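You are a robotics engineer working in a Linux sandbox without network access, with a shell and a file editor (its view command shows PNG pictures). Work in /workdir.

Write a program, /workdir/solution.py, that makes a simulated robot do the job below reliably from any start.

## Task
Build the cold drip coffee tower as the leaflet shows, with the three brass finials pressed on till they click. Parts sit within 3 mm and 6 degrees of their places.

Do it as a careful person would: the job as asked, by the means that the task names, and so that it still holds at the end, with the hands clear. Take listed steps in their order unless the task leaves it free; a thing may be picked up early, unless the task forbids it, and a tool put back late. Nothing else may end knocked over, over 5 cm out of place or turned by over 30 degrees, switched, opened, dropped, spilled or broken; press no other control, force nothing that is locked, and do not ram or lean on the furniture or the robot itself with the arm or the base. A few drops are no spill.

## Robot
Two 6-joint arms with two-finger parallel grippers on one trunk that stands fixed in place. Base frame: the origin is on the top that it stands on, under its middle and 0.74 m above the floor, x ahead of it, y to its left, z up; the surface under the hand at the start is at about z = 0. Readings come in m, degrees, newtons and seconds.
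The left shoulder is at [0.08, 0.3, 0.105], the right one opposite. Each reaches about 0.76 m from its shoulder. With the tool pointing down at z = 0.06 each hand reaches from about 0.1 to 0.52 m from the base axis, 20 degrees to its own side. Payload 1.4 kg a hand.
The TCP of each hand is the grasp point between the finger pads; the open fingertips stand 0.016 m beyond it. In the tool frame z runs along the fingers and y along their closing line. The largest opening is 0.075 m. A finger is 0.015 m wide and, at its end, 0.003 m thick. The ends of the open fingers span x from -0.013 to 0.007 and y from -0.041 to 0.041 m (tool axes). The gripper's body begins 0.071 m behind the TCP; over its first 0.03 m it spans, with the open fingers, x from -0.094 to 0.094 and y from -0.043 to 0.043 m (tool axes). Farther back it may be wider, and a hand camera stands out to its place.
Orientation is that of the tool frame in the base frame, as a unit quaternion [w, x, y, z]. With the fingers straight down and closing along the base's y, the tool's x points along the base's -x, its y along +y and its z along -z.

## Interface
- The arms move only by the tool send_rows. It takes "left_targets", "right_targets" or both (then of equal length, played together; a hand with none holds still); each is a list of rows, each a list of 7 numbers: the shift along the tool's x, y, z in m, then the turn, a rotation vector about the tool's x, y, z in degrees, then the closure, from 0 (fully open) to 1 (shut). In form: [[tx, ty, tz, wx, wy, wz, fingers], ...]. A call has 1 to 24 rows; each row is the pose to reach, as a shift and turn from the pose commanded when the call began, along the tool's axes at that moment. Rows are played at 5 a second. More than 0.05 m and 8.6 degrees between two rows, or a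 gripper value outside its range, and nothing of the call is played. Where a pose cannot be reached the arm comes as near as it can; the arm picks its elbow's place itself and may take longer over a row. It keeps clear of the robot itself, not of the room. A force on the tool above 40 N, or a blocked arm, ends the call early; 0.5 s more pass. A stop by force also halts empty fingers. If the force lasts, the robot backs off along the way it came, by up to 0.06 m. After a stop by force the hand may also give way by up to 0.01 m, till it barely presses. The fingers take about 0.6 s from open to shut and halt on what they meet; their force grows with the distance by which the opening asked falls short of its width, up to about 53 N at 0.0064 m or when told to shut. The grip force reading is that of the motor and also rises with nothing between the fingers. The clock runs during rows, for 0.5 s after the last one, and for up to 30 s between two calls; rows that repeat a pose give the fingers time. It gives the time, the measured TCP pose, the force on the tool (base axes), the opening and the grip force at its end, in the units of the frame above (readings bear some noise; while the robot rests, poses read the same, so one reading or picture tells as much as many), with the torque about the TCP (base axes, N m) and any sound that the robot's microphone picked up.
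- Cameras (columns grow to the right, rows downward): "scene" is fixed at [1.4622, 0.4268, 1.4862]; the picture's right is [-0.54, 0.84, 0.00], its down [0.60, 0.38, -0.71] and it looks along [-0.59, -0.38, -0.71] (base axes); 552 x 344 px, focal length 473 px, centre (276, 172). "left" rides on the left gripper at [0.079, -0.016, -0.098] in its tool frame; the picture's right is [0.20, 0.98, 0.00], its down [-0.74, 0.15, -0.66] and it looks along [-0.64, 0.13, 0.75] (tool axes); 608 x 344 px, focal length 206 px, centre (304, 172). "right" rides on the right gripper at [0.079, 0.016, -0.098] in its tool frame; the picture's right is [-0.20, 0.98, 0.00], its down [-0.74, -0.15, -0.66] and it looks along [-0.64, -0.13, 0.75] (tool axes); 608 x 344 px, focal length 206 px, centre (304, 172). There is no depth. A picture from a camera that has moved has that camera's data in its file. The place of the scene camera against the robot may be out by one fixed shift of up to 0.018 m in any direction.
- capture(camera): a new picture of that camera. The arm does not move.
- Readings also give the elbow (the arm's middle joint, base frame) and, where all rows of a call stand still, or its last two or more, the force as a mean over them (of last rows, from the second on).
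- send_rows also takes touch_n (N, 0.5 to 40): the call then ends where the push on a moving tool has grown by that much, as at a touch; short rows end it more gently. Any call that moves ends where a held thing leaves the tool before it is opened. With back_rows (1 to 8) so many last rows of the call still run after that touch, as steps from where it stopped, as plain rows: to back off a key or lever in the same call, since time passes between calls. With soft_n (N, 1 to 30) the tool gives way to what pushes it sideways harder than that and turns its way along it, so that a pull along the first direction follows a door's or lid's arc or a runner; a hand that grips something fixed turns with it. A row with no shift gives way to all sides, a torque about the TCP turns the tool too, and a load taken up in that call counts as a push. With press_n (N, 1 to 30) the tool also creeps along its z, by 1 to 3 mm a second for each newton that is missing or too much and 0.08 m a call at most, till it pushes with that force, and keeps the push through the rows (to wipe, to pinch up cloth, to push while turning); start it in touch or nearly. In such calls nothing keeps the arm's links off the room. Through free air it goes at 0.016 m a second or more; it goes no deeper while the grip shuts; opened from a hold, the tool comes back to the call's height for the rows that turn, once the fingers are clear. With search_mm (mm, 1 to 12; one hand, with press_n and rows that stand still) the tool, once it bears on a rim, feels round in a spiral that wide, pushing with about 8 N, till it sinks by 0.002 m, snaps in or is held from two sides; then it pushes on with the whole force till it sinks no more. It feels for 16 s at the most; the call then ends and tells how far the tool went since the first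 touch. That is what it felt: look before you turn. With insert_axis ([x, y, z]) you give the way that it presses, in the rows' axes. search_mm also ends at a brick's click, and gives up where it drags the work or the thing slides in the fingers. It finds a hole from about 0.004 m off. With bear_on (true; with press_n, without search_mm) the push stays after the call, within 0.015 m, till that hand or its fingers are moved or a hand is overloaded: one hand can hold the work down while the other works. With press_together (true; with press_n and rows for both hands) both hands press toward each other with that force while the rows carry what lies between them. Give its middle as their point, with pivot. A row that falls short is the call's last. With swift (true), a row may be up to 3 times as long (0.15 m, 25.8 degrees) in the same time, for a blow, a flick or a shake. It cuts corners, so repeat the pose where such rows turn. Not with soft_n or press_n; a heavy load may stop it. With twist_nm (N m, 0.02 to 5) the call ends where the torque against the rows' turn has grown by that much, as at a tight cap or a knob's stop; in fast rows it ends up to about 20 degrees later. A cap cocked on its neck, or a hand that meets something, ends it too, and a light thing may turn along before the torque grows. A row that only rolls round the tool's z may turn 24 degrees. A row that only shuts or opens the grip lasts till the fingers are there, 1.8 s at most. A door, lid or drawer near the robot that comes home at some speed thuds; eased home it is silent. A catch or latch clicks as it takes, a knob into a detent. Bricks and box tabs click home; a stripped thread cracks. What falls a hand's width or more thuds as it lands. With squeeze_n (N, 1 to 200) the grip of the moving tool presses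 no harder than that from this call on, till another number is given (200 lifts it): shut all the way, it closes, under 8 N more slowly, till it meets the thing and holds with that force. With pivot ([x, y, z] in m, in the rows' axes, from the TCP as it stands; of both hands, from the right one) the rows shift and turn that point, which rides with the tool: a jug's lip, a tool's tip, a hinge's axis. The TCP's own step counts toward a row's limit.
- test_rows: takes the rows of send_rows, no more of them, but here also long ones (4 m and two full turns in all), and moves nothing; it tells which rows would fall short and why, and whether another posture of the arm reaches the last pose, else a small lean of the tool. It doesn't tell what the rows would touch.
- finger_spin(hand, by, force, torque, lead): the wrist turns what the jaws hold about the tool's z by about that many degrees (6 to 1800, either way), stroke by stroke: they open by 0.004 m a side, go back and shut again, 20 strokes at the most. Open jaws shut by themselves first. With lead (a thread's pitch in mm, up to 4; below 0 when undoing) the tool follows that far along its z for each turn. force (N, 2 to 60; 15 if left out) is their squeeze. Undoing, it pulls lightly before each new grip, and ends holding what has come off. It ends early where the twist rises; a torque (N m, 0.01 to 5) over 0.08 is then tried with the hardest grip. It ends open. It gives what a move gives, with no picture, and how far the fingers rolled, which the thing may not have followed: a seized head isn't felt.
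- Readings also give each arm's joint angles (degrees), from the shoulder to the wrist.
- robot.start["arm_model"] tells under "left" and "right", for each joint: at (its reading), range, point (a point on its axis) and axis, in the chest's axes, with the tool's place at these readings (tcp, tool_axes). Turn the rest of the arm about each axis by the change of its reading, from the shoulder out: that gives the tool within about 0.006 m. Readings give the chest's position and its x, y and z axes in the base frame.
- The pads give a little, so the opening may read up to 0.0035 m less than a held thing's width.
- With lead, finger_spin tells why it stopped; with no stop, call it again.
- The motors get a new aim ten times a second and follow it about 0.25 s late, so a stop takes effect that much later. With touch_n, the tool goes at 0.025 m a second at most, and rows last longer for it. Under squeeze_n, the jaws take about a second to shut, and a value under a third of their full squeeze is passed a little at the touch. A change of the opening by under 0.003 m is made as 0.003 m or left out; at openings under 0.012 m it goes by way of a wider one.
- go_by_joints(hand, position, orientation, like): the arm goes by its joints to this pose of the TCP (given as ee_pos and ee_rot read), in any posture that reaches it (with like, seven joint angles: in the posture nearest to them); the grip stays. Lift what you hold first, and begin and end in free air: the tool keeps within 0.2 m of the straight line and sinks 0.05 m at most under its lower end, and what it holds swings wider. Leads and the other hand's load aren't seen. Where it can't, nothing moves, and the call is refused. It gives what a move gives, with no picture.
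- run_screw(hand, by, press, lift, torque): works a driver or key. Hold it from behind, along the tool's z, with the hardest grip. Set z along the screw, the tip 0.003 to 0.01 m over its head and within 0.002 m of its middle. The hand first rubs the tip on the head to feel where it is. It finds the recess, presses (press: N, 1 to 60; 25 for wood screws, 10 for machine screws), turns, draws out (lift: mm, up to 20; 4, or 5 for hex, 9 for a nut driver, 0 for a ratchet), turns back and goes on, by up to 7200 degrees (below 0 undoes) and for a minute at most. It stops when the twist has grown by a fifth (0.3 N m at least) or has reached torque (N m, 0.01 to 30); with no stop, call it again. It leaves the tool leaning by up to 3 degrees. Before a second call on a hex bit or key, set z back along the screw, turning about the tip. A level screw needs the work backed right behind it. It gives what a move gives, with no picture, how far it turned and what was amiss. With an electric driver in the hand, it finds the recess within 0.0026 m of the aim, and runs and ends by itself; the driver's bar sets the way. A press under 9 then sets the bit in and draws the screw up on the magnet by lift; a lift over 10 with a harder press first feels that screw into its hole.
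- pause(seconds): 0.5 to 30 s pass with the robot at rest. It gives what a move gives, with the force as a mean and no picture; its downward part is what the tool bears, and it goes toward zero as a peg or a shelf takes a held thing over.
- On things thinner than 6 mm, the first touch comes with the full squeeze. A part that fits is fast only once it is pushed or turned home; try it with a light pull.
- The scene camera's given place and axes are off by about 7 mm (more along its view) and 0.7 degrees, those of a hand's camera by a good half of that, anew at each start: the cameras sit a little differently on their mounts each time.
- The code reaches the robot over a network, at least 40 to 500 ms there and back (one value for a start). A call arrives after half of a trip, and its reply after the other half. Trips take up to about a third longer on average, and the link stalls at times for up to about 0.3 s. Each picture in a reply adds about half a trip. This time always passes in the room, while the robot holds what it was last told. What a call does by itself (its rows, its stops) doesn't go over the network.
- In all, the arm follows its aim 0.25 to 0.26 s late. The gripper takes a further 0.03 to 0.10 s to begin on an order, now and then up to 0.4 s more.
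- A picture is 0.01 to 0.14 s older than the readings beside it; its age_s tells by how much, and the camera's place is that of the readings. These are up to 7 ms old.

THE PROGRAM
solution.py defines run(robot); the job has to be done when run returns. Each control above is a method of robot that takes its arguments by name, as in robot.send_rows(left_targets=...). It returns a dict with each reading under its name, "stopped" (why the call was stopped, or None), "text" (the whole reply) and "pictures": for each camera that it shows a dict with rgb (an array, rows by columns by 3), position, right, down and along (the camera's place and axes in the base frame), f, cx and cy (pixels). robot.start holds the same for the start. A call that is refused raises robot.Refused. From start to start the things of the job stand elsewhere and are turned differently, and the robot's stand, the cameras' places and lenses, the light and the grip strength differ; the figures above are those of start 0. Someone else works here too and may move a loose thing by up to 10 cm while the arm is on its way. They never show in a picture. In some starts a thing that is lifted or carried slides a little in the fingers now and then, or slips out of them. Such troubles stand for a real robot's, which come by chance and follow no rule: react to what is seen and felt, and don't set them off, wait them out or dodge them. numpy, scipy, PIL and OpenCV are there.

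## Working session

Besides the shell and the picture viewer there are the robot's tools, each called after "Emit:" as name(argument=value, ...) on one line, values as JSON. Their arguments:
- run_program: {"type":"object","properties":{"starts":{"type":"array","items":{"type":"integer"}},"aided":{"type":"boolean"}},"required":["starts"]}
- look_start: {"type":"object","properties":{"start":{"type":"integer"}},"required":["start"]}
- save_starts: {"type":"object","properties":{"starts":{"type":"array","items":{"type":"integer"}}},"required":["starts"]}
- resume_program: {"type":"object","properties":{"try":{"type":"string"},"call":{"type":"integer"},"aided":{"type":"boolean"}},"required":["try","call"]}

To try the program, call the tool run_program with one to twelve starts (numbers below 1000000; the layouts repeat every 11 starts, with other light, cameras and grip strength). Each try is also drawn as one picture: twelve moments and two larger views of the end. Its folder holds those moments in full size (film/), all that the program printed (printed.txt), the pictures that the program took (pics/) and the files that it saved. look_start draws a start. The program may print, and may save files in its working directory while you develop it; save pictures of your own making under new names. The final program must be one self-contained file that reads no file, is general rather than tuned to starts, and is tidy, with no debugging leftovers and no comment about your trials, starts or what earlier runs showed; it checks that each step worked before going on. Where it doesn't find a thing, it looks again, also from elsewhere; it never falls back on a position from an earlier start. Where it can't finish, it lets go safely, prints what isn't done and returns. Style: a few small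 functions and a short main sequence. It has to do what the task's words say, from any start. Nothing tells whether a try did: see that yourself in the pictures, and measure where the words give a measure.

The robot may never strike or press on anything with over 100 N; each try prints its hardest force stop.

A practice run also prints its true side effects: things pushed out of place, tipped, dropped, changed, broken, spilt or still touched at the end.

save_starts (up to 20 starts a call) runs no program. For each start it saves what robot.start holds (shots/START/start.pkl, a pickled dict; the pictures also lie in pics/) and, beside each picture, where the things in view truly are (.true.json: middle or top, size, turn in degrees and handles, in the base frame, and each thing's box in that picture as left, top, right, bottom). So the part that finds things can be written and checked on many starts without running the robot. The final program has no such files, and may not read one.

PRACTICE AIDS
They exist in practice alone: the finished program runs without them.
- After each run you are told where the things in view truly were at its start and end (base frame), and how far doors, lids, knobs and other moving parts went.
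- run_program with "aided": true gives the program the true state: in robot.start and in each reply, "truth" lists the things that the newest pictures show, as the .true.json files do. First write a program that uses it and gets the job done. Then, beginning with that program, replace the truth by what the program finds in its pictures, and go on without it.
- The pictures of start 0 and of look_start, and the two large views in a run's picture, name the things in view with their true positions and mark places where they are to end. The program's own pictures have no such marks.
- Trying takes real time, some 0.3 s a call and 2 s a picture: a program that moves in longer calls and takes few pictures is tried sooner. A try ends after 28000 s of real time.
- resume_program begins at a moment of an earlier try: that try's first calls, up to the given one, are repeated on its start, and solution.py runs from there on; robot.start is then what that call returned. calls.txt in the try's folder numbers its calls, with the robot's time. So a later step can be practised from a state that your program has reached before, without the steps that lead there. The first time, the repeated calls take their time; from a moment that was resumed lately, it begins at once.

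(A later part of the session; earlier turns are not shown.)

```bash
cd /workdir; cat src/p8*
```

```text
# ---------------------------------------------------------------- picking

# In millimetres: the grasp's offset from the part's axis, the height of the fingertips on the part,
# the width held and the opening to come and go with; then the tool's tilts to choose from, and how far
# the pads keep back so that a finger in a round hole bears on both its edges.
Grip = collections.namedtuple('Grip', 'offset tips width opening tilts back', defaults=[0])
GRIPS = {
    'base': Grip(-51.6, 19.5, 19, 36, (0, 10)),
    'drip dish': Grip(40, 6.5, 1.5, 22, (10, 20, 0)),
    'carafe': Grip(0, 77, 46, 70, (20, 30, 10)),
    'funnel': Grip(0, 10, 52, 75, (20, 10, 30, 0)),
    'pale post': Grip(0, 100, 18, 38, (25, 32, 40, 50)),
    'shelf': Grip(-37.2, 2, 35.5, 49, (25, 30, 35, 40, 43), 2.2),
    'coffee cylinder': Grip(0, 70, 56, 75, (35, 45, 55)),
    'filter': Grip(0, 50, 12, 24, (36, 40, 44)),
    'spreader': Grip(0, 7, 56, 75, (35, 40, 45)),
    'dark post': Grip(0, 70, 18, 38, (35, 42, 50, 60)),
    'finial': Grip(0, 5, 23.5, 38, (55, 52, 48)),
    'globe': Grip(0, 84, 48, 72, (58, 54, 64)),
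    'lid': Grip(0, 7, 54, 75, (52, 50, 47)),
    'needle': Grip(0, 106, 20, 38, (87, 89)),
}
PAD = 0.009  # from the TCP to the middle of the pads
SLIDE = np.r_[0.0025, 0, 0.0025, 0, 0.06, 0]  # the spread of a slide, in the tool's axes
LIFT = 0.015  # how far the hand and its load keep over a part as they come and go


def grasp(kind, side, tilt):
    """The tool's frame in the part's."""
    grip = GRIPS[kind]
    height = (grip.tips + 7 * np.cos(np.radians(tilt)) + 6.3 * np.sin(np.radians(tilt))) * MM
    return shift(grip.offset * MM, -np.sign(side) * grip.back * MM, height) @ pointing(side, tilt) @ shift(z=-PAD)


def holds(kind, pose):
    """The holds to choose from on a part that stands or lies in this pose, the handiest first.

    On a fallen part the last ones have the hand the other way round, or on a finial's two ends,
    and serve only to lay it down better.
    """
    grip, sides = GRIPS[kind], (90, -90)[:1 + bool(GRIPS[kind].offset)]
    if lean(pose) < 30:
        return [grasp(kind, side, tilt) for tilt in (*grip.tilts, 15, 2) for side in sides]
    ends = [shift(*SHAPES[kind].middle) @ turn('x', side) @ shift(z=-PAD) for side in (90, -90) if kind == 'finial']
    found = [grasp(kind, side, tilt) @ turn('z', roll) for side in sides
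             for roll, tilts in ((0, (55, 62, 70, 80, 85, 90)), (180, (90, 130, 140))) for tilt in tilts]
    return [hold @ shift(z=-0.002) for hold in found + ends]


def clearance(kind, pose):
    """How far the open fingers must rise to be clear of a part in this pose."""
    return (carry(pose, SHAPES[kind].corners) - carry(pose, [[0, 0, GRIPS[kind].tips * MM]]))[:, 2].max() + 0.004


def open_space(scene, arm, kind, *touched):
    """The room as an arm meets it with its fingers opened for a part."""
    return Space(scene, arm, touched, [(jaws(GRIPS[kind].opening * MM), np.eye(4))])


def hover_height(kind):
    """How far a part keeps over its seat's mouth until it is seen not to have slid askew."""
    return LIFT + 0.005 + SHAPES[kind].high @ [0.25, 0, 0.08]


def easiest(space, kind, pose, hold, depth=0.01, mouth=None):
    """How easily a part in this pose is reached with this hold, there and straight above, and in which spin.

    Up to the depth the tool should keep its tilt, and its camera should see the mouth, if there is one.
    """
    heights = np.array([0, depth + 0.004, max(depth + hover_height(kind), clearance(kind, pose) + LIFT)])
    upright = shift(z=heights) @ (pose @ spins(kind))[:, None] @ hold
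    tools = space.arm.relieved(upright, upright)
    tipped = np.degrees(norm((tools - upright)[:, 1, :3, 2], axis=1))
    strain = np.nan_to_num(norm((space.arm.reach(tools[:, 0])[:, 4:] - [90, 0]) / 90, axis=1))
    ease = np.minimum(space.ease(tools), 1.2 - tipped / 5) * (1 - 0.1 * strain)
    if mouth is not None:
        cameras = space.arm.camera_at(tools[:, 1])
        for number in np.flatnonzero(ease > 0):
            seen = (off_centre(cameras[number, None], mouth)[0] < 1.1
                    and space.open_view(cameras[number, :3, 3], mouth, 0.01, space.touched))
            ease[number] *= 1 if seen else 0.7
    return ease.max(), spins(kind)[ease.argmax()]


def easiest_at(scene, seat, hold):
    space = open_space(scene, scene.arms['right'], seat.kind, seat.holder)
    ease, spin = easiest(space, seat.kind, seat.pose, hold, seat.depth, seat.mouth)
    return ease * (abs(hold[2, 1]) < 0.7), spin


def takings(scene, arm, parts, seat):
    """The ways for an arm to take one of the parts, each with its merit, which is small unless it suits the seat."""
    first = seat.kind == 'shelf' and min(parts, key=lambda part: norm(part.pose[:2, 3] - SHOULDER))
    for rank, hold in enumerate(holds(seat.kind, parts[0].pose)):
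        placing = easiest_at(scene, seat, hold)[0] if arm.hand == 'right' else 0
        for part in parts:
            picking, spin = easiest(open_space(scene, arm, part.kind, part, part.parent), part.kind, part.pose, hold)
            ease = min(1.5 * picking, placing) * (1 - 0.04 * rank / (1 + bool(GRIPS[part.kind].offset)))
            if picking > 0:
                yield max(ease, 0) + 0.05 * picking + (part is first and ease > 0.3), arm, part, spin, hold, 180 - lean(hold), picking, placing


def choose(scene, parts, seat):
    """Settles which arm works, and returns the part to take and the hold on it."""
    options = [*takings(scene, scene.arms['right'], parts, seat)]
    if all(option[0] < 0.045 for option in options):
        options += takings(scene, scene.arms['left'], parts, seat)
    if not options:
        parts[0].root.lose()
        raise Trouble(f'there is no way to hold the {seat.kind}')
    _, scene.worker, part, spin, hold, *info = max(options, key=lambda option: option[0])
    say('choose', seat.kind, np.array(info), part.pose[:3, 3], round(lean(part.pose)), *['LEFT'] * (scene.worker.hand == 'left'))
    part.rest = part.rest @ spin
    return part, hold


def follow_slide(scene, views, part):
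    """Tries whether the held part has clearly slid along the jaws' faces, and raises if that has tipped it."""
    before, trials = scene.belief.mean[part.slot].copy(), []
    weights = np.sqrt([len(view.contour(part)[0]) + 1 for view in views])
    for angle in (None, 0, -9, 9, -18, 18, -27, 27):
        with scene.belief.trial():
            if angle is not None:
                scene.belief.mean[part.slot][4] += np.radians(angle)
                part.loosen(SLIDE)
            shares = np.nan_to_num([view.fit(part, need=0.3) for view in views], nan=0.5)
            twist = scene.belief.mean[part.slot] - before
        tipped = abs(twist[4]) > np.radians(7)
        handicap = (1 + tipped) * (angle is not None) / norm(weights)
        trials.append((np.average(shares, weights=weights) - handicap, twist, tipped))
        if angle is None and shares.min() > 0.68:
            break
    merit, twist, tipped = max(trials, key=lambda trial: trial[0])
    say('slide?', np.round([trial[0] for trial in trials], 2), np.degrees(twist[4]).round(1)) if merit > trials[0][0] or tipped else None
    if merit > 0.35 and (tipped or merit > trials[0][0]):
        scene.belief.mean[part.slot] += twist
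        part.loosen(SLIDE)
        if tipped:
            raise Trouble(f'the {part.kind} has slid in the fingers')


def observe(scene, thing, arms=(), need=0.45, part=None):
    """Takes pictures and fits a thing, then the part in or just out of the hand, then whatever else is near.

    The plainest piece of what the thing is built into goes first, so that the rest is sought close by. The working
    hand's camera judges the part's distance poorly, so that is left to the other as far as it looks from the side.
    Returns the best share found of the outline of each thing in sight.
    """
    worker, views, shares = scene.worker, [look(scene, arm) for arm in arms or [scene.worker]], {}
    near = [other for other in scene.things
            if other.known and other is not part and norm(other.pose[:3, 3] - thing.pose[:3, 3]) < 0.22]
    pile, leaders = [other for other in near if other.root is thing.root], {}

    def fit(view, other, need):
        share = view.fit(other, need)
        if share >= shares.get(other, 0):
            shares[other] = share
        DEV.setdefault('shares', {})[view.arm.hand, other] = share  # DEV

    for view in views:
        view.fit(view.arm.fingers)
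        leaders[view] = max(pile, key=lambda other: (view.contour(other)[3] != GLASS).sum())
        for other in dict.fromkeys([leaders[view], thing]):
            fit(view, other, need if other in (thing, thing.root) else 0.55)
        if view.arm is not worker:
            view.fit(worker.fingers, need=0.6)
    if worker.load and len(views) > 1:
        follow_slide(scene, views, worker.load)
    for view in views:
        if part:
            own, other = (unit(part.middle - arm.camera.pose[:3, 3]) for arm in (worker, view.arm))
            part.loosen_along(0.002 * own * (1 - (own @ other) ** 2) * (len(view.contour(part)[0]) >= 5))
            fit(view, part, 0.35)
        for other in near:
            if other not in (leaders[view], thing):
                fit(view, other, 0.65)
    return shares


def take_hold(scene, part, hold):
    """Brings the open fingers down round a part, checking on the way that it is there, and shuts them."""
    arm, grip, top = scene.worker, GRIPS[part.kind], clearance(part.kind, part.pose)
    above = shift(z=top + LIFT) @ part.pose @ hold
    set_jaws(scene, arm, grip.opening * MM)
    travel(scene, arm, arm.reach(arm.relieved(above, above)))
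    part.root.loosen(spread(5, 0, 0, 2.5) if part.root.kind == 'rack' else spread(2, 0, 0, 1))
    sure = 0.3 if scene.failures > 3 else 0.4 if part.hints or part.root.hints or part.kind == 'needle' else 0.52
    for heights, need in (((top + LIFT, top / 2 + 0.003), sure), ((top / 2, 0), 0.25)):
        part.loosen(spread(1.5 if part.root is part else 0.7, 0, 0, 0))
        shares = observe(scene, part, need=max(need, 0.4))
        say('pick', np.round([shares.get(part.root, np.nan), shares.get(part, np.nan)], 2), (to_twist(inv(part.pose) @ arm.pose @ inv(hold)) * 1000).round(1))
        if shares.get(part, 1) < need or part.root.kind == 'rack' and shares.get(part.root, 1) < 0.35:
            (part if part.built or shares.get(part.root, 0) > 0.5 else part.root).lose()
            raise Trouble(f'the {part.kind} is not where it was')
        for height, within in zip(heights, (0.005, 0.0012 + heights[1] / 4)):
            rest = settle(scene, arm, arm.fingers, shift(z=height) @ part.pose @ hold, within)
            if rest > within + 0.006:
                raise Trouble(f'the hand does not get to the {part.kind}')
    if rest > within:
        push(scene, arm, part.middle, np.zeros(3))
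    set_jaws(scene, arm, 0)
    say('closed', arm.opening, (to_twist(inv(part.pose) @ arm.pose @ inv(hold)) * 1000).round(1))
    if abs(arm.opening - grip.width * MM) > min(0.005, grip.width * MM * 0.3 + 0.0025) or arm.opening < 0.0008:
        let_go(scene, part)
        part.lose()
        raise Trouble(f'the fingers have missed the {part.kind}')


def let_go(scene, part):
    """Opens the fingers and lifts them clear of the part."""
    arm = scene.worker
    arm.load = None
    set_jaws(scene, arm, GRIPS[part.kind].opening * MM)
    settle(scene, arm, arm.fingers, shift(z=clearance(part.kind, part.pose) + LIFT) @ arm.pose, 0.004, 0.006)


def withdraw(scene):
    """Lifts the working hand straight up until its load, or else its fingers, are clear of everything."""
    arm, rises = scene.worker, np.arange(0.01, 0.125, 0.004)
    thing = arm.load or arm.fingers
    clear = scene.gap(thing, shift(z=rises) @ thing.pose) > 0.008
    goal = shift(z=rises[clear.argmax()] + 0.01) @ arm.pose
    glide(scene, arm, arm.relieved(goal, goal), 0.004)


def draw_out(scene, needle):
    """Rights the needle in its narrow hole and lifts it. While it binds and holds the hand back, rocks it."""
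    arm, (x, y, z) = scene.worker, needle.pose[:3, 3]
    upright = turn('z', np.degrees(np.arctan2(needle.pose[1, 0], needle.pose[0, 0])))
    settle(scene, arm, needle, shift(x, y, z) @ upright, 0.001)
    glide(scene, arm, shift(z=0.035) @ arm.pose, 0.004)
    for heading in range(0, 420, 60):
        say('rise', round(1000 * (needle.pose[2, 3] - z), 1), round(lean(needle.pose), 1), arm.reply['right_ft_force'])
        if needle.pose[2, 3] > z + 0.02:
            return
        rocked = shift(x, y, needle.pose[2, 3]) @ turn('z', heading) @ turn('x', 3.5) @ turn('z', -heading) @ upright
        glide(scene, arm, rocked @ inv(needle.pose) @ arm.pose, 0.003)
    settle(scene, arm, needle, shift(x, y, z) @ upright, 0.002)
    let_go(scene, needle)
    needle.lose()
    raise Trouble('the needle does not come out of its hole')


def pick(scene, part, hold):
    """Lifts a part. The jaws centre it between them and leave it as it is along their faces."""
    arm, pad = scene.worker, shift(z=PAD)
    take_hold(scene, part, hold)
    off = to_twist(inv(arm.pose @ pad) @ part.pose @ hold @ pad) * [1, 0, 1, 0, 1, 0]
    arm.load, arm.width, part.hints = part, arm.opening, [part.pose]
    pivot = arm.pose @ pad
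    part.put(arm.fingers, pivot @ from_twist(off) @ inv(hold @ pad), spread(1.5, 1.5, 1.5, 1.5), pivot)
    if part.kind == 'needle' and lean(part.pose) < 15:
        draw_out(scene, part)
    withdraw(scene)
    shares = observe(scene, part)
    say('lifted', arm.opening, round(shares.get(part, -1), 2), (scene.belief.mean[part.slot] * 1000).round(1))


def free_place(scene, part, seat):
    """A free place to lay the held part, where it lay or among the others; if possible one that suits its seat."""
    space, builder = (open_space(scene, arm, part.kind) for arm in (scene.worker, scene.arms['right']))
    hold, options = inv(part.pose) @ scene.worker.pose, []
    spots = np.r_[RANDOM.dirichlet([0.5] * 3, 300)[:, None] @ RANDOM.choice(scene.ground, (300, 3)),
                  RANDOM.normal(part.hints[0][:2, 3], 0.005, (60, 1, 2))][:, 0]
    for rest in rests(part.kind):
        wanted = [other for other in holds(part.kind, rest)
                  if seat.holder.known and easiest_at(scene, seat, other)[0] > 0.1]
        poses = shift(*spots.T) @ turn('z', RANDOM.uniform(0, 360, len(spots))) @ rest
        gaps = np.minimum(scene.gap(part, poses), RANDOM.uniform(0.025, 0.026, len(spots)))
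        for number in np.argsort(-gaps)[:min(200 // len(rests(part.kind)), sum(gaps > 0.008))]:
            ease, spin = easiest(space, part.kind, shift(z=0.006) @ poses[number], hold)
            if ease > 0.2:
                onward = max([easiest(builder, part.kind, poses[number], other)[0] for other in wanted], default=0)
                options.append((min(ease, 0.7) + 2 * np.clip(onward, 0, 0.9) + 20 * gaps[number] - lean(rest) / 360,
                                poses[number] @ spin))
    if not options:
        raise Trouble(f'there is no place to lay the {part.kind}')
    say('free place', len(options), max(options, key=lambda option: option[0])[0])
    return max(options, key=lambda option: option[0])[1]


def set_down(scene, seat):
    """Lays the held part on a free place on the table."""
    arm, part = scene.worker, scene.worker.load
    pose = free_place(scene, part, seat)
    above = shift(z=hover_height(part.kind)) @ pose
    travel(scene, arm, arm.reach(arm.relieved(above @ inv(part.pose) @ arm.pose, above)))
    observe(scene, part)
    settle(scene, arm, part, shift(z=0.006) @ pose, 0.003)
    glide(scene, arm, shift(z=-0.011) @ arm.pose, 0.003)
    push(scene, arm, part.middle, np.zeros(3))
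    part.put(scene.belief, pose, spread(6, 0, 0, 5), shift(*part.middle))
    let_go(scene, part)
    shares = observe(scene, part)
    say('laid', shares.get(part), part.pose[:3, 3], lean(part.pose))


# ---------------------------------------------------------------- placing

PECKS = [0, 0, *(0.0016 * np.exp(2j * np.pi * np.arange(5) / 5)), *(0.003 * np.exp(2j * np.pi * np.arange(0.5, 6) / 6))]


def misfit(part, seat):
    """The part's foot in the seat's frame."""
    return (inv(seat.pose) @ part.pose)[:3, 3]


def watch(scene, part, seat, spin, across):
    """Brings the left camera, if it can, to where it sees the seat's mouth and is out of the right arm's way."""
    arm, watcher, expected = scene.worker, scene.arms['left'], []
    if watcher.opening > 0.02:
        set_jaws(scene, watcher, 0.012)
    for height in (0, max(clearance(part.kind, seat.pose) + LIFT, seat.depth + hover_height(part.kind))):
        tool = shift(z=height) @ seat.pose @ spin @ inv(part.pose) @ arm.pose
        real = arm.physical(arm.reach(arm.relieved(tool, tool)))
        expected += arm.bodies(real, [(jaws(GRIPS[part.kind].opening * MM), np.eye(4))])[1:]
    space, distance = Space(scene, watcher, expected=expected), min(0.14 + part.shape.radius, 0.19)
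    with contextlib.suppress(Unreachable):
        posture = viewpoint(space, seat.mouth, distance, 28, across, part.shape.high[0] + 0.01, [part, seat.holder])
        travel(scene, watcher, posture)


def inspect(scene, part, seat, tag=''):
    """Looks at a part and its holder with both hands' cameras."""
    DEV['shares'] = {}  # DEV
    shares, right = observe(scene, seat.holder, scene.arms.values(), part=part), scene.worker
    rel = adjoint(inv(shift(*seat.mouth))) @ (part.jacobian - seat.holder.jacobian)
    say(tag, np.round([DEV['shares'].get((h, t), np.nan) for h in MIRROR for t in (seat.holder, part)], 2), (misfit(part, seat) * 1000).round(1), round(lean(inv(seat.pose) @ part.pose), 1), 'sd', (1000 * np.sqrt(np.diag(rel @ scene.belief.cov @ rel.T))[:3]).round(1), 'lag', (right.command - right.joints).round(1))
    return shares


def doubt(part, seat):
    """The level direction in which the part's foot is least surely known against its seat, times that spread."""
    effect = (adjoint(inv(shift(*part.pose[:3, 3]))) @ (part.jacobian - seat.holder.jacobian))[:2]
    variance, axes = np.linalg.eigh(effect @ part.belief.cov @ effect.T)
    return axes[:, 1] * np.sqrt(variance[1])


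def check_bearers(scene, part, seat, shares):
    """Raises unless all that is to bear the part has been seen. What is gone from the tower is to be built anew."""
    holder = seat.holder
    borne = [thing for thing in scene.things if thing.built and thing.parent is holder]
    gone = [post for post in borne if part.kind == 'shelf' and 'post' in post.kind and shares.get(post, 1) < 0.25]
    if shares.get(holder, 0) < 0.35 + 0.12 * holder.unseen:
        holder.loosen(spread(2, 1, 1, 1))
        if max([share for thing, share in shares.items() if thing.built], default=1) < 0.45:
            holder.root.lose()
        elif not borne and holder is not holder.root:
            holder.unseen += 1
        if holder.unseen < 2 or not holder.known:
            raise Trouble(f'the {holder.kind} is not where it was')
        gone = [holder]
    if gone:
        set_down(scene, seat)
        for thing in gone:
            thing.built, thing.unseen = None, 0
            thing.lose()
        raise Trouble(f'a {gone[0].kind} is gone from the tower')
    holder.unseen = 0


def hover(scene, part, seat, spin):
    """Carries the part over its seat and measures both afresh, since either may have shifted on the way."""
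    arm, above = scene.worker, seat.pose @ shift(z=seat.depth + hover_height(part.kind)) @ spin
    travel(scene, arm, arm.reach(arm.relieved(above @ inv(part.pose) @ arm.pose, above)))
    watch(scene, part, seat, spin, seat.mouth - arm.camera.pose[:3, 3])
    part.loosen(spread(2.5, 2.5, 2, 2))
    part.loosen_along(0.004 * part.pose[:3, 2] * ('post' in part.kind))
    for thing in scene.things:
        if thing.built and thing.known:
            thing.loosen(spread(0.3, 0.1, 0.1, 0.2))
    check_bearers(scene, part, seat, inspect(scene, part, seat, 'hover'))


def lower(scene, part, seat, aim):
    """Lowers the part into its seat, a deep one in stages; returns whether it got there."""
    arm = scene.worker
    for height in [*np.arange(seat.depth - 0.011, 0.01, -0.03), 0]:
        goal = seat.pose @ shift(z=height - 0.0015) @ aim
        glide(scene, arm, arm.relieved(goal @ inv(part.pose) @ arm.pose, goal), 0.003)
        part.loosen(spread(0.5, 0.5, 0.5, 0.5))
        seat.holder.loosen(spread(1.5 if seat.holder.kind == 'carafe' else 0.3, 0, 0, 0))
        inspect(scene, part, seat, 'down')
        if not seat.holds(part, height):
            return False
    return True


def insert(scene, part, seat, spin):
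    """Lines the part up over its seat and lowers it; where it lands on the rim, tries again a little to one side."""
    arm, drift = scene.worker, np.zeros(2)
    for attempt, peck in enumerate(PECKS):
        aim = shift(*np.array([peck.real, peck.imag]) - drift) @ spin
        if attempt == 1:
            watch(scene, part, seat, spin, seat.mouth - scene.arms['left'].camera.pose[:3, 3])
        for _ in range(3):
            settle(scene, arm, part, seat.pose @ shift(z=seat.depth + 0.004) @ aim, 0.0008)
            shares = inspect(scene, part, seat, 'near')
            if norm(doubt(part, seat)) > 0.0011:
                watch(scene, part, seat, spin, doubt(part, seat))
                shares = inspect(scene, part, seat, 'near2')
            if norm(misfit(part, seat)[:2] - aim[:2, 3]) < 0.0009 or shares.get(part, 1) < 0.3:
                break
        if shares.get(part, 1) < 0.3:
            break
        start = misfit(part, seat)[:2]
        if lower(scene, part, seat, aim):
            return
        drift += (np.clip(misfit(part, seat)[:2] - start, -0.003, 0.003) - drift) / 2
        push(scene, arm, part.pose[:3, 3], np.zeros(3))
        settle(scene, arm, part, shift(z=0.005) @ part.pose, 0.002)
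    withdraw(scene)
    set_down(scene, seat)
    part.lose()
    raise Trouble(f'the {part.kind} does not go in')


def centre(scene, part, seat):
    """Shifts the carafe, which has play in its dish, onto the tower's axis: by its neck or by the funnel in it."""
    arm, stack = scene.worker, [part] + [seat.holder] * (part.kind == 'funnel')
    for _ in range(6):
        off = seat.holder.root.pose[:2, 3] - np.mean([thing.pose[:2, 3] for thing in stack], axis=0)
        say('centre', (off * 1000).round(1))
        if norm(off) < 0.001:
            break
        glide(scene, arm, shift(*off) @ arm.pose)
        stack[-1].loosen(spread(1, 0, 0.3, 0))
        inspect(scene, part, seat, 'centred')


def release(scene, part, seat):
    """Lets go of a part in its seat and makes sure that it stays down and upright."""
    part.put(seat.holder, seat.pose, spread(1.2, 2, 1.5, 1))
    let_go(scene, part)
    if inspect(scene, part, seat, 'after').get(part, 0) < 0.45:
        part.lose()
    if not part.known or not seat.holds(part, 0.001) or lean(part.pose) > 5:
        raise Trouble(f'the {part.kind} is not in its place')
    if part.kind != 'finial':
        scene.belief.measure(np.eye(len(scene.belief.mean))[part.slot][2:5] * [[1], [0.06], [0.06]],
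                             -scene.belief.mean[part.slot][2:5] * [1, 0.06, 0.06], 0.0005)


def place(scene, part, seat):
    """Puts the held part in its seat. If the hold does not allow it, lays it down to be taken anew."""
    ease, spin = easiest_at(scene, seat, inv(part.pose) @ scene.worker.pose)
    if ease <= 0 or scene.worker.hand == 'left':
        set_down(scene, seat)
        raise Trouble(f'the {part.kind} needs another hold')
    hover(scene, part, seat, spin)
    insert(scene, part, seat, spin)
    if part.kind in ('carafe', 'funnel'):
        centre(scene, part, seat)
    release(scene, part, seat)


def pressing_hold(scene, part):
    """The hold on a seated finial that leaves the wrist the most room to press."""
    arm, space, options = scene.worker, open_space(scene, scene.worker, part.kind, part, part.parent), []
    for tilt, spin in itertools.product(range(50, 76, 5), turn('z', np.arange(0, 360, 5))):
        tool = part.pose @ spin @ grasp(part.kind, 0, tilt)
        joints = arm.reach(tool)
        if arm.headroom(joints).min() > 5:
            give = yielding(arm, joints, part.pose[:3, 3], [0, 0, -1])[3]
            force = (LIMITS[1, 3] - arm.reading_for(joints)[3]) / give
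            ease = space.ease(np.array([[tool, shift(z=clearance(part.kind, part.pose) + LIFT) @ tool]]))[0]
            if ease > 0:
                merit = min(force / 24, 1) + 0.4 * min(ease, 0.7) - 0.001 * (tilt + abs(joints[4] - 90))
                options.append((merit, inv(part.pose) @ tool, tilt, force, ease))
    if not options:
        raise Trouble('there is no way to press the finial')
    say('pressing', np.array(max(options, key=lambda option: option[0])[2:]))
    return max(options, key=lambda option: option[0])[1]


def press_home(scene, part):
    """Takes a seated finial anew and presses it straight down, harder and harder, until it clicks."""
    arm, clicks = scene.worker, scene.clicks
    if not part.known:
        raise Trouble('the finial is not on its post')
    take_hold(scene, part, pressing_hold(scene, part))
    for force in (5, 10, 14, 17, 20, 23, 26):
        reply = push(scene, arm, part.pose[:3, 3], [0, 0, -force])
        say('press', force, reply['right_ft_force'], (arm.pose[:3, 3] * 1000).round(1), arm.command.round(1), (arm.command - arm.joints).round(1))
        if scene.clicks > clicks:
            break
    for force in (force / 2, 2, 0):
        push(scene, arm, part.pose[:3, 3], [0, 0, -force])
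    let_go(scene, part)
    if scene.clicks == clicks:
        raise Trouble('the finial has not clicked')
```

```bash
cd /workdir; cat src/p1* src/p2* 
```

```text
"""Builds the cold drip coffee tower with the right hand while the left hand's camera looks on.

The parts are known by their shapes. Their outlines are fitted to the hand cameras' pictures, and one
Kalman filter keeps the places of all parts together with the errors of the arms and cameras.
Lengths are in metres and angles in degrees unless a name or comment says otherwise.
"""
import collections
import contextlib
import functools
import itertools

import cv2
import numpy as np
from numpy.linalg import inv, norm
from scipy.spatial import ConvexHull
from scipy.spatial.transform import Rotation

MM = 0.001
RANDOM = np.random.default_rng(0)


class Trouble(Exception):
    """A step did not work."""


class Unreachable(Trouble):
    """The arm cannot get there, and has not moved."""


# ---------------------------------------------------------------- frames

def shift(x=0.0, y=0.0, z=0.0):
    """Shifted frame, or a stack of them."""
    frame = np.zeros(np.shape(x + y + z) + (4, 4)) + np.eye(4)
    frame[..., 0, 3], frame[..., 1, 3], frame[..., 2, 3] = x, y, z
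    return frame


def turn(axis, angle):
    """Frame, or stack of frames, turned about 'x', 'y' or 'z'."""
    i, j = {'x': (1, 2), 'y': (2, 0), 'z': (0, 1)}[axis]
    frame = np.zeros(np.shape(angle) + (4, 4)) + np.eye(4)
    frame[..., i, i] = frame[..., j, j] = np.cos(np.radians(angle))
    frame[..., j, i] = np.sin(np.radians(angle))
    frame[..., i, j] = -frame[..., j, i]
    return frame


def from_twist(twist):
    """Frame of a shift and a rotation vector in radians."""
    frame = shift(*twist[:3])
    frame[:3, :3] = cv2.Rodrigues(np.array(twist[3:], float))[0]
    return frame


def to_twist(frame):
    return np.r_[frame[:3, 3], Rotation.from_matrix(frame[:3, :3]).as_rotvec()]


def adjoint(frame):
    """Takes a small twist about a frame to the same twist about the origin."""
    matrix = np.kron(np.eye(2), frame[:3, :3])
    matrix[:3, 3:] = np.cross(frame[:3, 3], frame[:3, :3].T).T
    return matrix


def carry(frame, points):
    return points @ np.swapaxes(frame[..., :3, :3], -1, -2) + frame[..., None, :3, 3]


def unit(vectors):
    return vectors / (norm(vectors, axis=-1, keepdims=True) + 1e-12)


def lean(frame):
    """Angle between a frame's z axis and the vertical."""
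    return np.degrees(np.arccos(np.clip(frame[2, 2], -1, 1)))


def apart(frame, goal):
    """One length for how far a frame is shifted and turned from another."""
    off = inv(goal) @ frame
    return max(norm(off[:3, 3] * [1, 1, 0.7]), 0.04 * norm(to_twist(off)[3:]))


def spread(across, up, tilt, spin):
    """Standard deviations of a twist, from millimetres and degrees."""
    return np.r_[across * MM, across * MM, up * MM, np.radians([tilt, tilt, spin])]


def pointing(heading, tilt):
    """Tool tilted from straight down toward a heading, jaws level and the camera on the low side."""
    return turn('z', heading) @ turn('y', 180 - tilt)


# ---------------------------------------------------------------- kinematics

JOINTS = [('z', shift(0.06, -0.3, 0.105)), ('y', shift(x=0.02)), ('y', shift(z=0.264)),
          ('y', shift(-0.06, 0, 0.245)), ('x', shift(z=0.074)), ('y', shift())]
SHOULDER = JOINTS[0][1][:2, 3]
FLANGE = turn('x', -90) @ shift(0.044, 0, 0.1664)
LIMITS = np.array([[-148, -88, 2, -88, 12, -118], [173, 118, 175, 88, 168, 118]])
STIFFNESS = np.radians([80, 80, 80, 10, 10, 10])  # N m per degree
MIRROR = {'right': np.eye(4), 'left': np.diag([1.0, -1, 1, 1])}


def forward(hand, joints):
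    """Frames of the six links and of the tool, for one posture or a stack of them."""
    frames = [np.eye(4)]
    for (axis, offset), angle in zip(JOINTS, np.moveaxis(joints, -1, 0)):
        frames.append(frames[-1] @ offset @ turn(axis, angle))
    return [MIRROR[hand] @ frame @ MIRROR[hand] for frame in frames[1:] + [frames[-1] @ FLANGE]]


def inverse(hand, tool):
    """Elbow-up joint angles for a tool frame or a stack of them; NaN where there are none."""
    wrist = inv(JOINTS[0][1]) @ MIRROR[hand] @ tool @ MIRROR[hand] @ inv(FLANGE)
    heading = np.degrees(np.arctan2(wrist[..., 1, 3], wrist[..., 0, 3]))
    wrist = turn('z', -heading) @ wrist
    pitch = (np.arctan2(wrist[..., 0, 1], wrist[..., 2, 1]) + np.pi / 2) % (2 * np.pi) - np.pi / 2
    out = wrist[..., 0, 3] - 0.02 - 0.074 * np.sin(pitch)
    up = wrist[..., 2, 3] - 0.074 * np.cos(pitch)
    upper, fore = 0.264, np.hypot(0.06, 0.245)
    cosine = (out ** 2 + up ** 2 - upper ** 2 - fore ** 2) / (2 * upper * fore)
    bend = np.arccos(np.where(abs(cosine) < 0.98, cosine, np.nan))
    shoulder = np.arctan2(out, up) - np.arctan2(fore * np.sin(bend), upper + fore * np.cos(bend))
    elbow = bend + np.arctan2(0.06, 0.245)
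    return np.degrees(np.stack([np.radians(heading), shoulder, elbow, pitch - shoulder - elbow,
                                np.arccos(np.clip(wrist[..., 1, 1], -1, 1)),
                                np.arctan2(wrist[..., 1, 0], -wrist[..., 1, 2])], -1))


def overhang(joints):
    """How far the wrist stands out from the shoulder's axis."""
    upper, fore, wrist = np.radians(np.moveaxis(np.cumsum(joints[..., 1:4], axis=-1), -1, 0))
    return 0.02 + 0.264 * np.sin(upper) + 0.245 * np.sin(fore) - 0.06 * np.cos(fore) + 0.074 * np.sin(wrist)


def joint_twists(hand, frames):
    """The twist about the origin that one radian of each joint gives the tool, as columns."""
    axes = np.array([frame[:3, 'xyz'.index(axis)] * (1 if axis == 'y' else MIRROR[hand][1, 1])
                     for (axis, _), frame in zip(JOINTS, frames)])
    return np.c_[np.cross([frame[:3, 3] for frame in frames[:6]], axes), axes].T


def gravity_torques(hand, joints):
    frames = forward(hand, joints)
    twists, at = joint_twists(hand, frames), [frame[:3, 3] for frame in frames]
    masses = [(2, 1.4, (at[1] + at[2]) / 2), (3, 1.0, (at[2] + at[3]) / 2), (4, 0.85, at[4]),
              (6, 0.8, (frames[6] @ [-0.04, 0, -0.1, 1])[:3])]
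    return sum((np.arange(6) < moved_by) * (np.array([0, 0, -1, -y, x, 0]) @ twists) * 9.81 * mass
               for moved_by, mass, (x, y, _) in masses)


# ---------------------------------------------------------------- shapes

class Piece:
    """A convex solid of one material."""

    def __init__(self, material, points):
        hull = ConvexHull(points)
        self.material, self.facets, self.corners = material, hull.equations, points[hull.vertices]
        self.planes = self.facets[np.unique(self.facets.round(6), axis=0, return_index=True)[1]]
        self.triangles = points[hull.simplices]
        self.middle = (points.min(0) + points.max(0)) / 2
        self.radius = norm(points - self.middle, axis=1).max()
        self.thickness = max((-(self.corners @ self.planes[:, :3].T + self.planes[:, 3]).min(0)).min(), 0.002)
        facet, corner = np.nonzero(hull.neighbors > np.arange(len(self.facets))[:, None])
        self.sides = np.stack([facet, hull.neighbors[facet, corner]])
        self.ends = np.stack([points[hull.simplices[facet, (corner + k) % 3]] for k in (1, 2)])

    def outline(self, eye):
        """Ends of the edges that bound the piece as seen from the eye, and a point inside each."""
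        facing = self.facets @ np.r_[eye, 1] > 0
        start, end = self.ends[:, facing[self.sides[0]] != facing[self.sides[1]]]
        return start, end, self.corners.mean(0) + 0 * start

    def entry(self, eye, rays):
        """How far along each unit ray the piece is met; infinity where it is missed."""
        depth = np.full(len(rays), np.inf)
        along = rays @ (self.middle - eye)
        near = (along > -self.radius) & (norm(self.middle - eye) ** 2 - along ** 2 < self.radius ** 2)
        if near.any():
            rate = rays[near] @ self.planes[:, :3].T + 1e-12
            cut = -(self.planes @ np.r_[eye, 1]) / rate
            enter, leave = np.where(rate < 0, cut, 0).max(1), np.where(rate > 0, cut, np.inf).min(1)
            depth[near] = np.where((0 < enter) & (enter < leave), enter, np.inf)
        return depth

    def scatter(self, count):
        return (RANDOM.dirichlet(np.ones(3), (len(self.triangles), count // len(self.triangles) + 1))
                @ self.triangles).reshape(-1, 3)

    def distance(self, points):
        """Never more than the distance of each point from the piece; below zero inside."""
        return (points @ self.planes[:, :3].T + self.planes[:, 3]).max(-1)


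class Rim:
    """The edge of a round hole in a top face, with the material outside it."""

    def __init__(self, material, radius, z, x=0.0, y=0.0, thickness=0.006):
        self.material, self.thickness, self.middle = material, thickness, np.array([x, y, z])
        self.corners = ring(radius, z) + [x, y, 0]

    def outline(self, eye):
        start = self.corners if unit(eye - self.middle)[2] > 0.25 else self.corners[:0]
        return start, np.roll(start, 1, 0), 2 * start - self.middle


class Shape:
    """Convex pieces, the rims of their holes, and dots all over their surface."""

    def __init__(self, pieces, rims=(), spacing=0.008):
        self.pieces, self.rims = pieces, list(rims)
        self.corners = np.concatenate([piece.corners for piece in pieces])
        self.low, self.high = self.corners.min(0), self.corners.max(0)
        self.middle = (self.low + self.high) / 2
        self.radius = norm(self.corners - self.middle, axis=1).max()
        shares = np.linspace(0, 1, 30)[:, None, None]
        dots = [self.corners] + [(piece.ends[0] + shares * (piece.ends[1] - piece.ends[0])).reshape(-1, 3)
                                 for piece in pieces]
        dots = np.concatenate(dots + [piece.scatter(3000) for piece in pieces])
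        self.dots = dots[np.unique((dots - self.low) // spacing, axis=0, return_index=True)[1]]

    def box_distance(self, points):
        return norm(np.maximum(abs(points - self.middle) - (self.high - self.low) / 2, 0), axis=-1)

    def distance(self, points, reach=0.03):
        """Never more than the distance of each point from the shape; rough beyond the reach, below zero inside."""
        distance = self.box_distance(points)
        near = distance < reach
        if near.any():
            exact = np.min([piece.distance(points[near]) for piece in self.pieces], axis=0)
            distance[near] = np.where(distance[near] > 0, np.maximum(exact, distance[near]), exact)
        return distance


def ring(radius, z, sides=32):
    angles = np.arange(sides) * 2 * np.pi / sides
    return np.c_[radius * np.cos(angles), radius * np.sin(angles), np.full(sides, z)]


def lathe(material, *profile):
    """A turned piece from (radius, height) pairs in millimetres."""
    sides = 32 if max(radius for radius, _ in profile) > 12 else 20
    return Piece(material, np.concatenate([ring(radius, z, sides) for radius, z in profile]) * MM)


def block(material, *boxes):
    """The hull of boxes, each given as ranges of x, y and z in millimetres."""
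    return Piece(material, np.array([c for box in boxes for c in itertools.product(*box)], float) * MM)


def plate(corner, middle, *layers):
    """A rounded triangle with a hole in each corner and a wide one in the middle, in layers of material and heights."""
    arcs = [hole @ turn('z', angle) @ shift(x=corner) for hole in HOLES for angle in range(-60, 61, 24)]
    pieces = [Piece(material, np.array([[*arc[:2, 3], z] for arc in arcs for z in heights]))
              for material, *heights in layers]
    top = layers[-1][-1]
    return Shape(pieces, [Rim('walnut', 0.0058, top, *hole[:2, 3]) for hole in HOLES] + [Rim('walnut', middle, top)])


@functools.lru_cache(maxsize=None)
def jaws(opening):
    """Both fingers in the tool's frame."""
    pieces = []
    for side in (-1, 1):
        tip, neck, shoulder, root = [(x, side * (opening / 2 / MM + np.array(y)), (z,)) for x, y, z in FINGER]
        pieces += [block('hand', tip, neck), block('hand', neck, shoulder, root)]
    return Shape(pieces, spacing=0.007)


def limb(*balls):
    """The hull of balls, each given as x, y, z and radius in millimetres."""
    sphere = unit(np.array([c for c in itertools.product((-1, 0, 1), repeat=3) if any(c)], float))
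    return Piece('hand', np.concatenate([np.array(ball[:3]) + ball[3] * sphere for ball in balls]) * MM)


def hinge(half_width, *discs):
    """The hull of level cylinders, each given as x, z and radius in millimetres."""
    return Piece('hand', np.concatenate([ring(radius, y, 12)[:, [0, 2, 1]] + [x, 0, z]
                                         for x, z, radius in discs for y in (-half_width, half_width)]) * MM)


FINGER = [((-4.3, 6.3), (0, 3), 16), ((-22.7, 6.1), (0, 6.3), -6.5), ((-53, 6.3), (4.3, 22.9), -47.5),
          ((-72.2, 5), (4.5, 24.5), -54.4)]
HOLES = [turn('z', angle) @ shift(x=0.067) for angle in (0, 120, 240)]
SHAPES = {
    'base': plate(0.0277, 0.042, ('rubber', 0, 0.006), ('walnut', 0.006, 0.024)),
    'shelf': plate(0.0215, 0.0205, ('walnut', 0, 0.012)),
    'rack': Shape([block('oak', ((-99, 99), (-73, 73), (0, 22)))]),
    'leaflet': Shape([block('paper', ((-1, 0), (-208, 208), (0,)), ((-145, -144), (-208, 208), (269,))),
                      block('faint', ((-195, -5), (-204, 204), (0,)), ((-148,), (-204, 204), (262,)))], spacing=0.03),
    'drip dish': Shape([lathe('faint', (40.5, 0), (40.5, 15.5)), lathe('steel', (40.5, 15.5), (40.5, 16))]),
    'carafe': Shape([lathe('glass', (31, 0), (35, 4.5), (35, 54.7), (22.7, 77.6)),
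                     lathe('glass', (22.7, 77.6), (22.9, 88))]),
    'funnel': Shape([lathe('faint', (15.5, 0), (19, 8.2)), lathe('white', (26, 8.2), (26, 24))]),
    'pale post': Shape([lathe('oak', (5, 0), (5, 14)), lathe('oak', (9, 14), (9, 139)),
                        lathe('brass', (5, 139), (5, 162), (3, 165))]),
    'coffee cylinder': Shape([lathe('glass', (19.5, 0), (19.5, 20)), lathe('glass', (28, 20), (28, 95))]),
    'filter': Shape([lathe('faint', (24.5, 0), (24.5, 4)), lathe('steel', (24.5, 4), (24.5, 4.5)),
                     lathe('faint', (2, 4.5), (2, 48.5)), lathe('black', (6, 48.5), (6, 62))]),
    'spreader': Shape([lathe('faint', (23, 0), (24.3, 5.6)), lathe('red', (28, 5.6), (28, 19))]),
    'dark post': Shape([lathe('ebony', (9, 0), (9, 115)), lathe('brass', (5, 115), (5, 134), (3, 137))]),
    'finial': Shape([lathe('brass', (9.7, 0), (10.5, 18), (9.4, 22), (5.5, 26), (2, 27.2))]),
    'globe': Shape([lathe('glass', (19.6, 0), (19.6, 16)),
                    lathe('glass', (22, 16), (32.5, 24), (38.9, 34), (41.5, 47.7), (40, 58), (36.1, 70), (24.2, 84.7)),
                    lathe('glass', (24.2, 84.7), (24.3, 98))]),
    'lid': Shape([lathe('black', (20, 0), (21.8, 2), (21.8, 6)), lathe('black', (27, 6), (27, 17))],
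                 [Rim('black', 0.004, 0.017)]),
    'needle': Shape([lathe('steel', (0.5, 0), (2.9, 7), (2.9, 104)), lathe('brass', (9.6, 104), (9.6, 119), (5, 122))]),
}
# The right arm's links, each with the number of the frame that it rides on.
LINKS = [
    (1, Shape([hinge(46, (0, 0, 36), (0, 264, 36))], spacing=0.02)),
    (2, Shape([hinge(50, (0, 0, 38), (-72, 0, 22), (-60, 20, 30)), hinge(40, (-60, 20, 32), (-60, 245, 35))],
              spacing=0.015)),
    (3, Shape([limb((0, 0, 0, 44), (-60, 0, 74, 44)), limb((-60, 0, 74, 40), (0, 0, 74, 40))], spacing=0.02)),
    (6, Shape([block('hand', ((-92, 4), (-62, 62), (-88, -56))), limb((-44, 0, -100, 34), (-44, 0, -170, 34))],
              spacing=0.012)),
    (6, Shape([limb((87, 18, -107, 21)), limb((87, 18, -112, 9), (-15, 0, -125, 12))], spacing=0.01)),
]
POLE = Shape([lathe('hand', (52, 0), (52, 65)), lathe('hand', (24, 65), (24, 900))], spacing=0.1)
STAND = Shape([block('hand', ((22, 102), (-402, -198), (0, 8))), limb((60, -300, 0, 52), (60, -300, 100, 56))],
              spacing=0.1)
```

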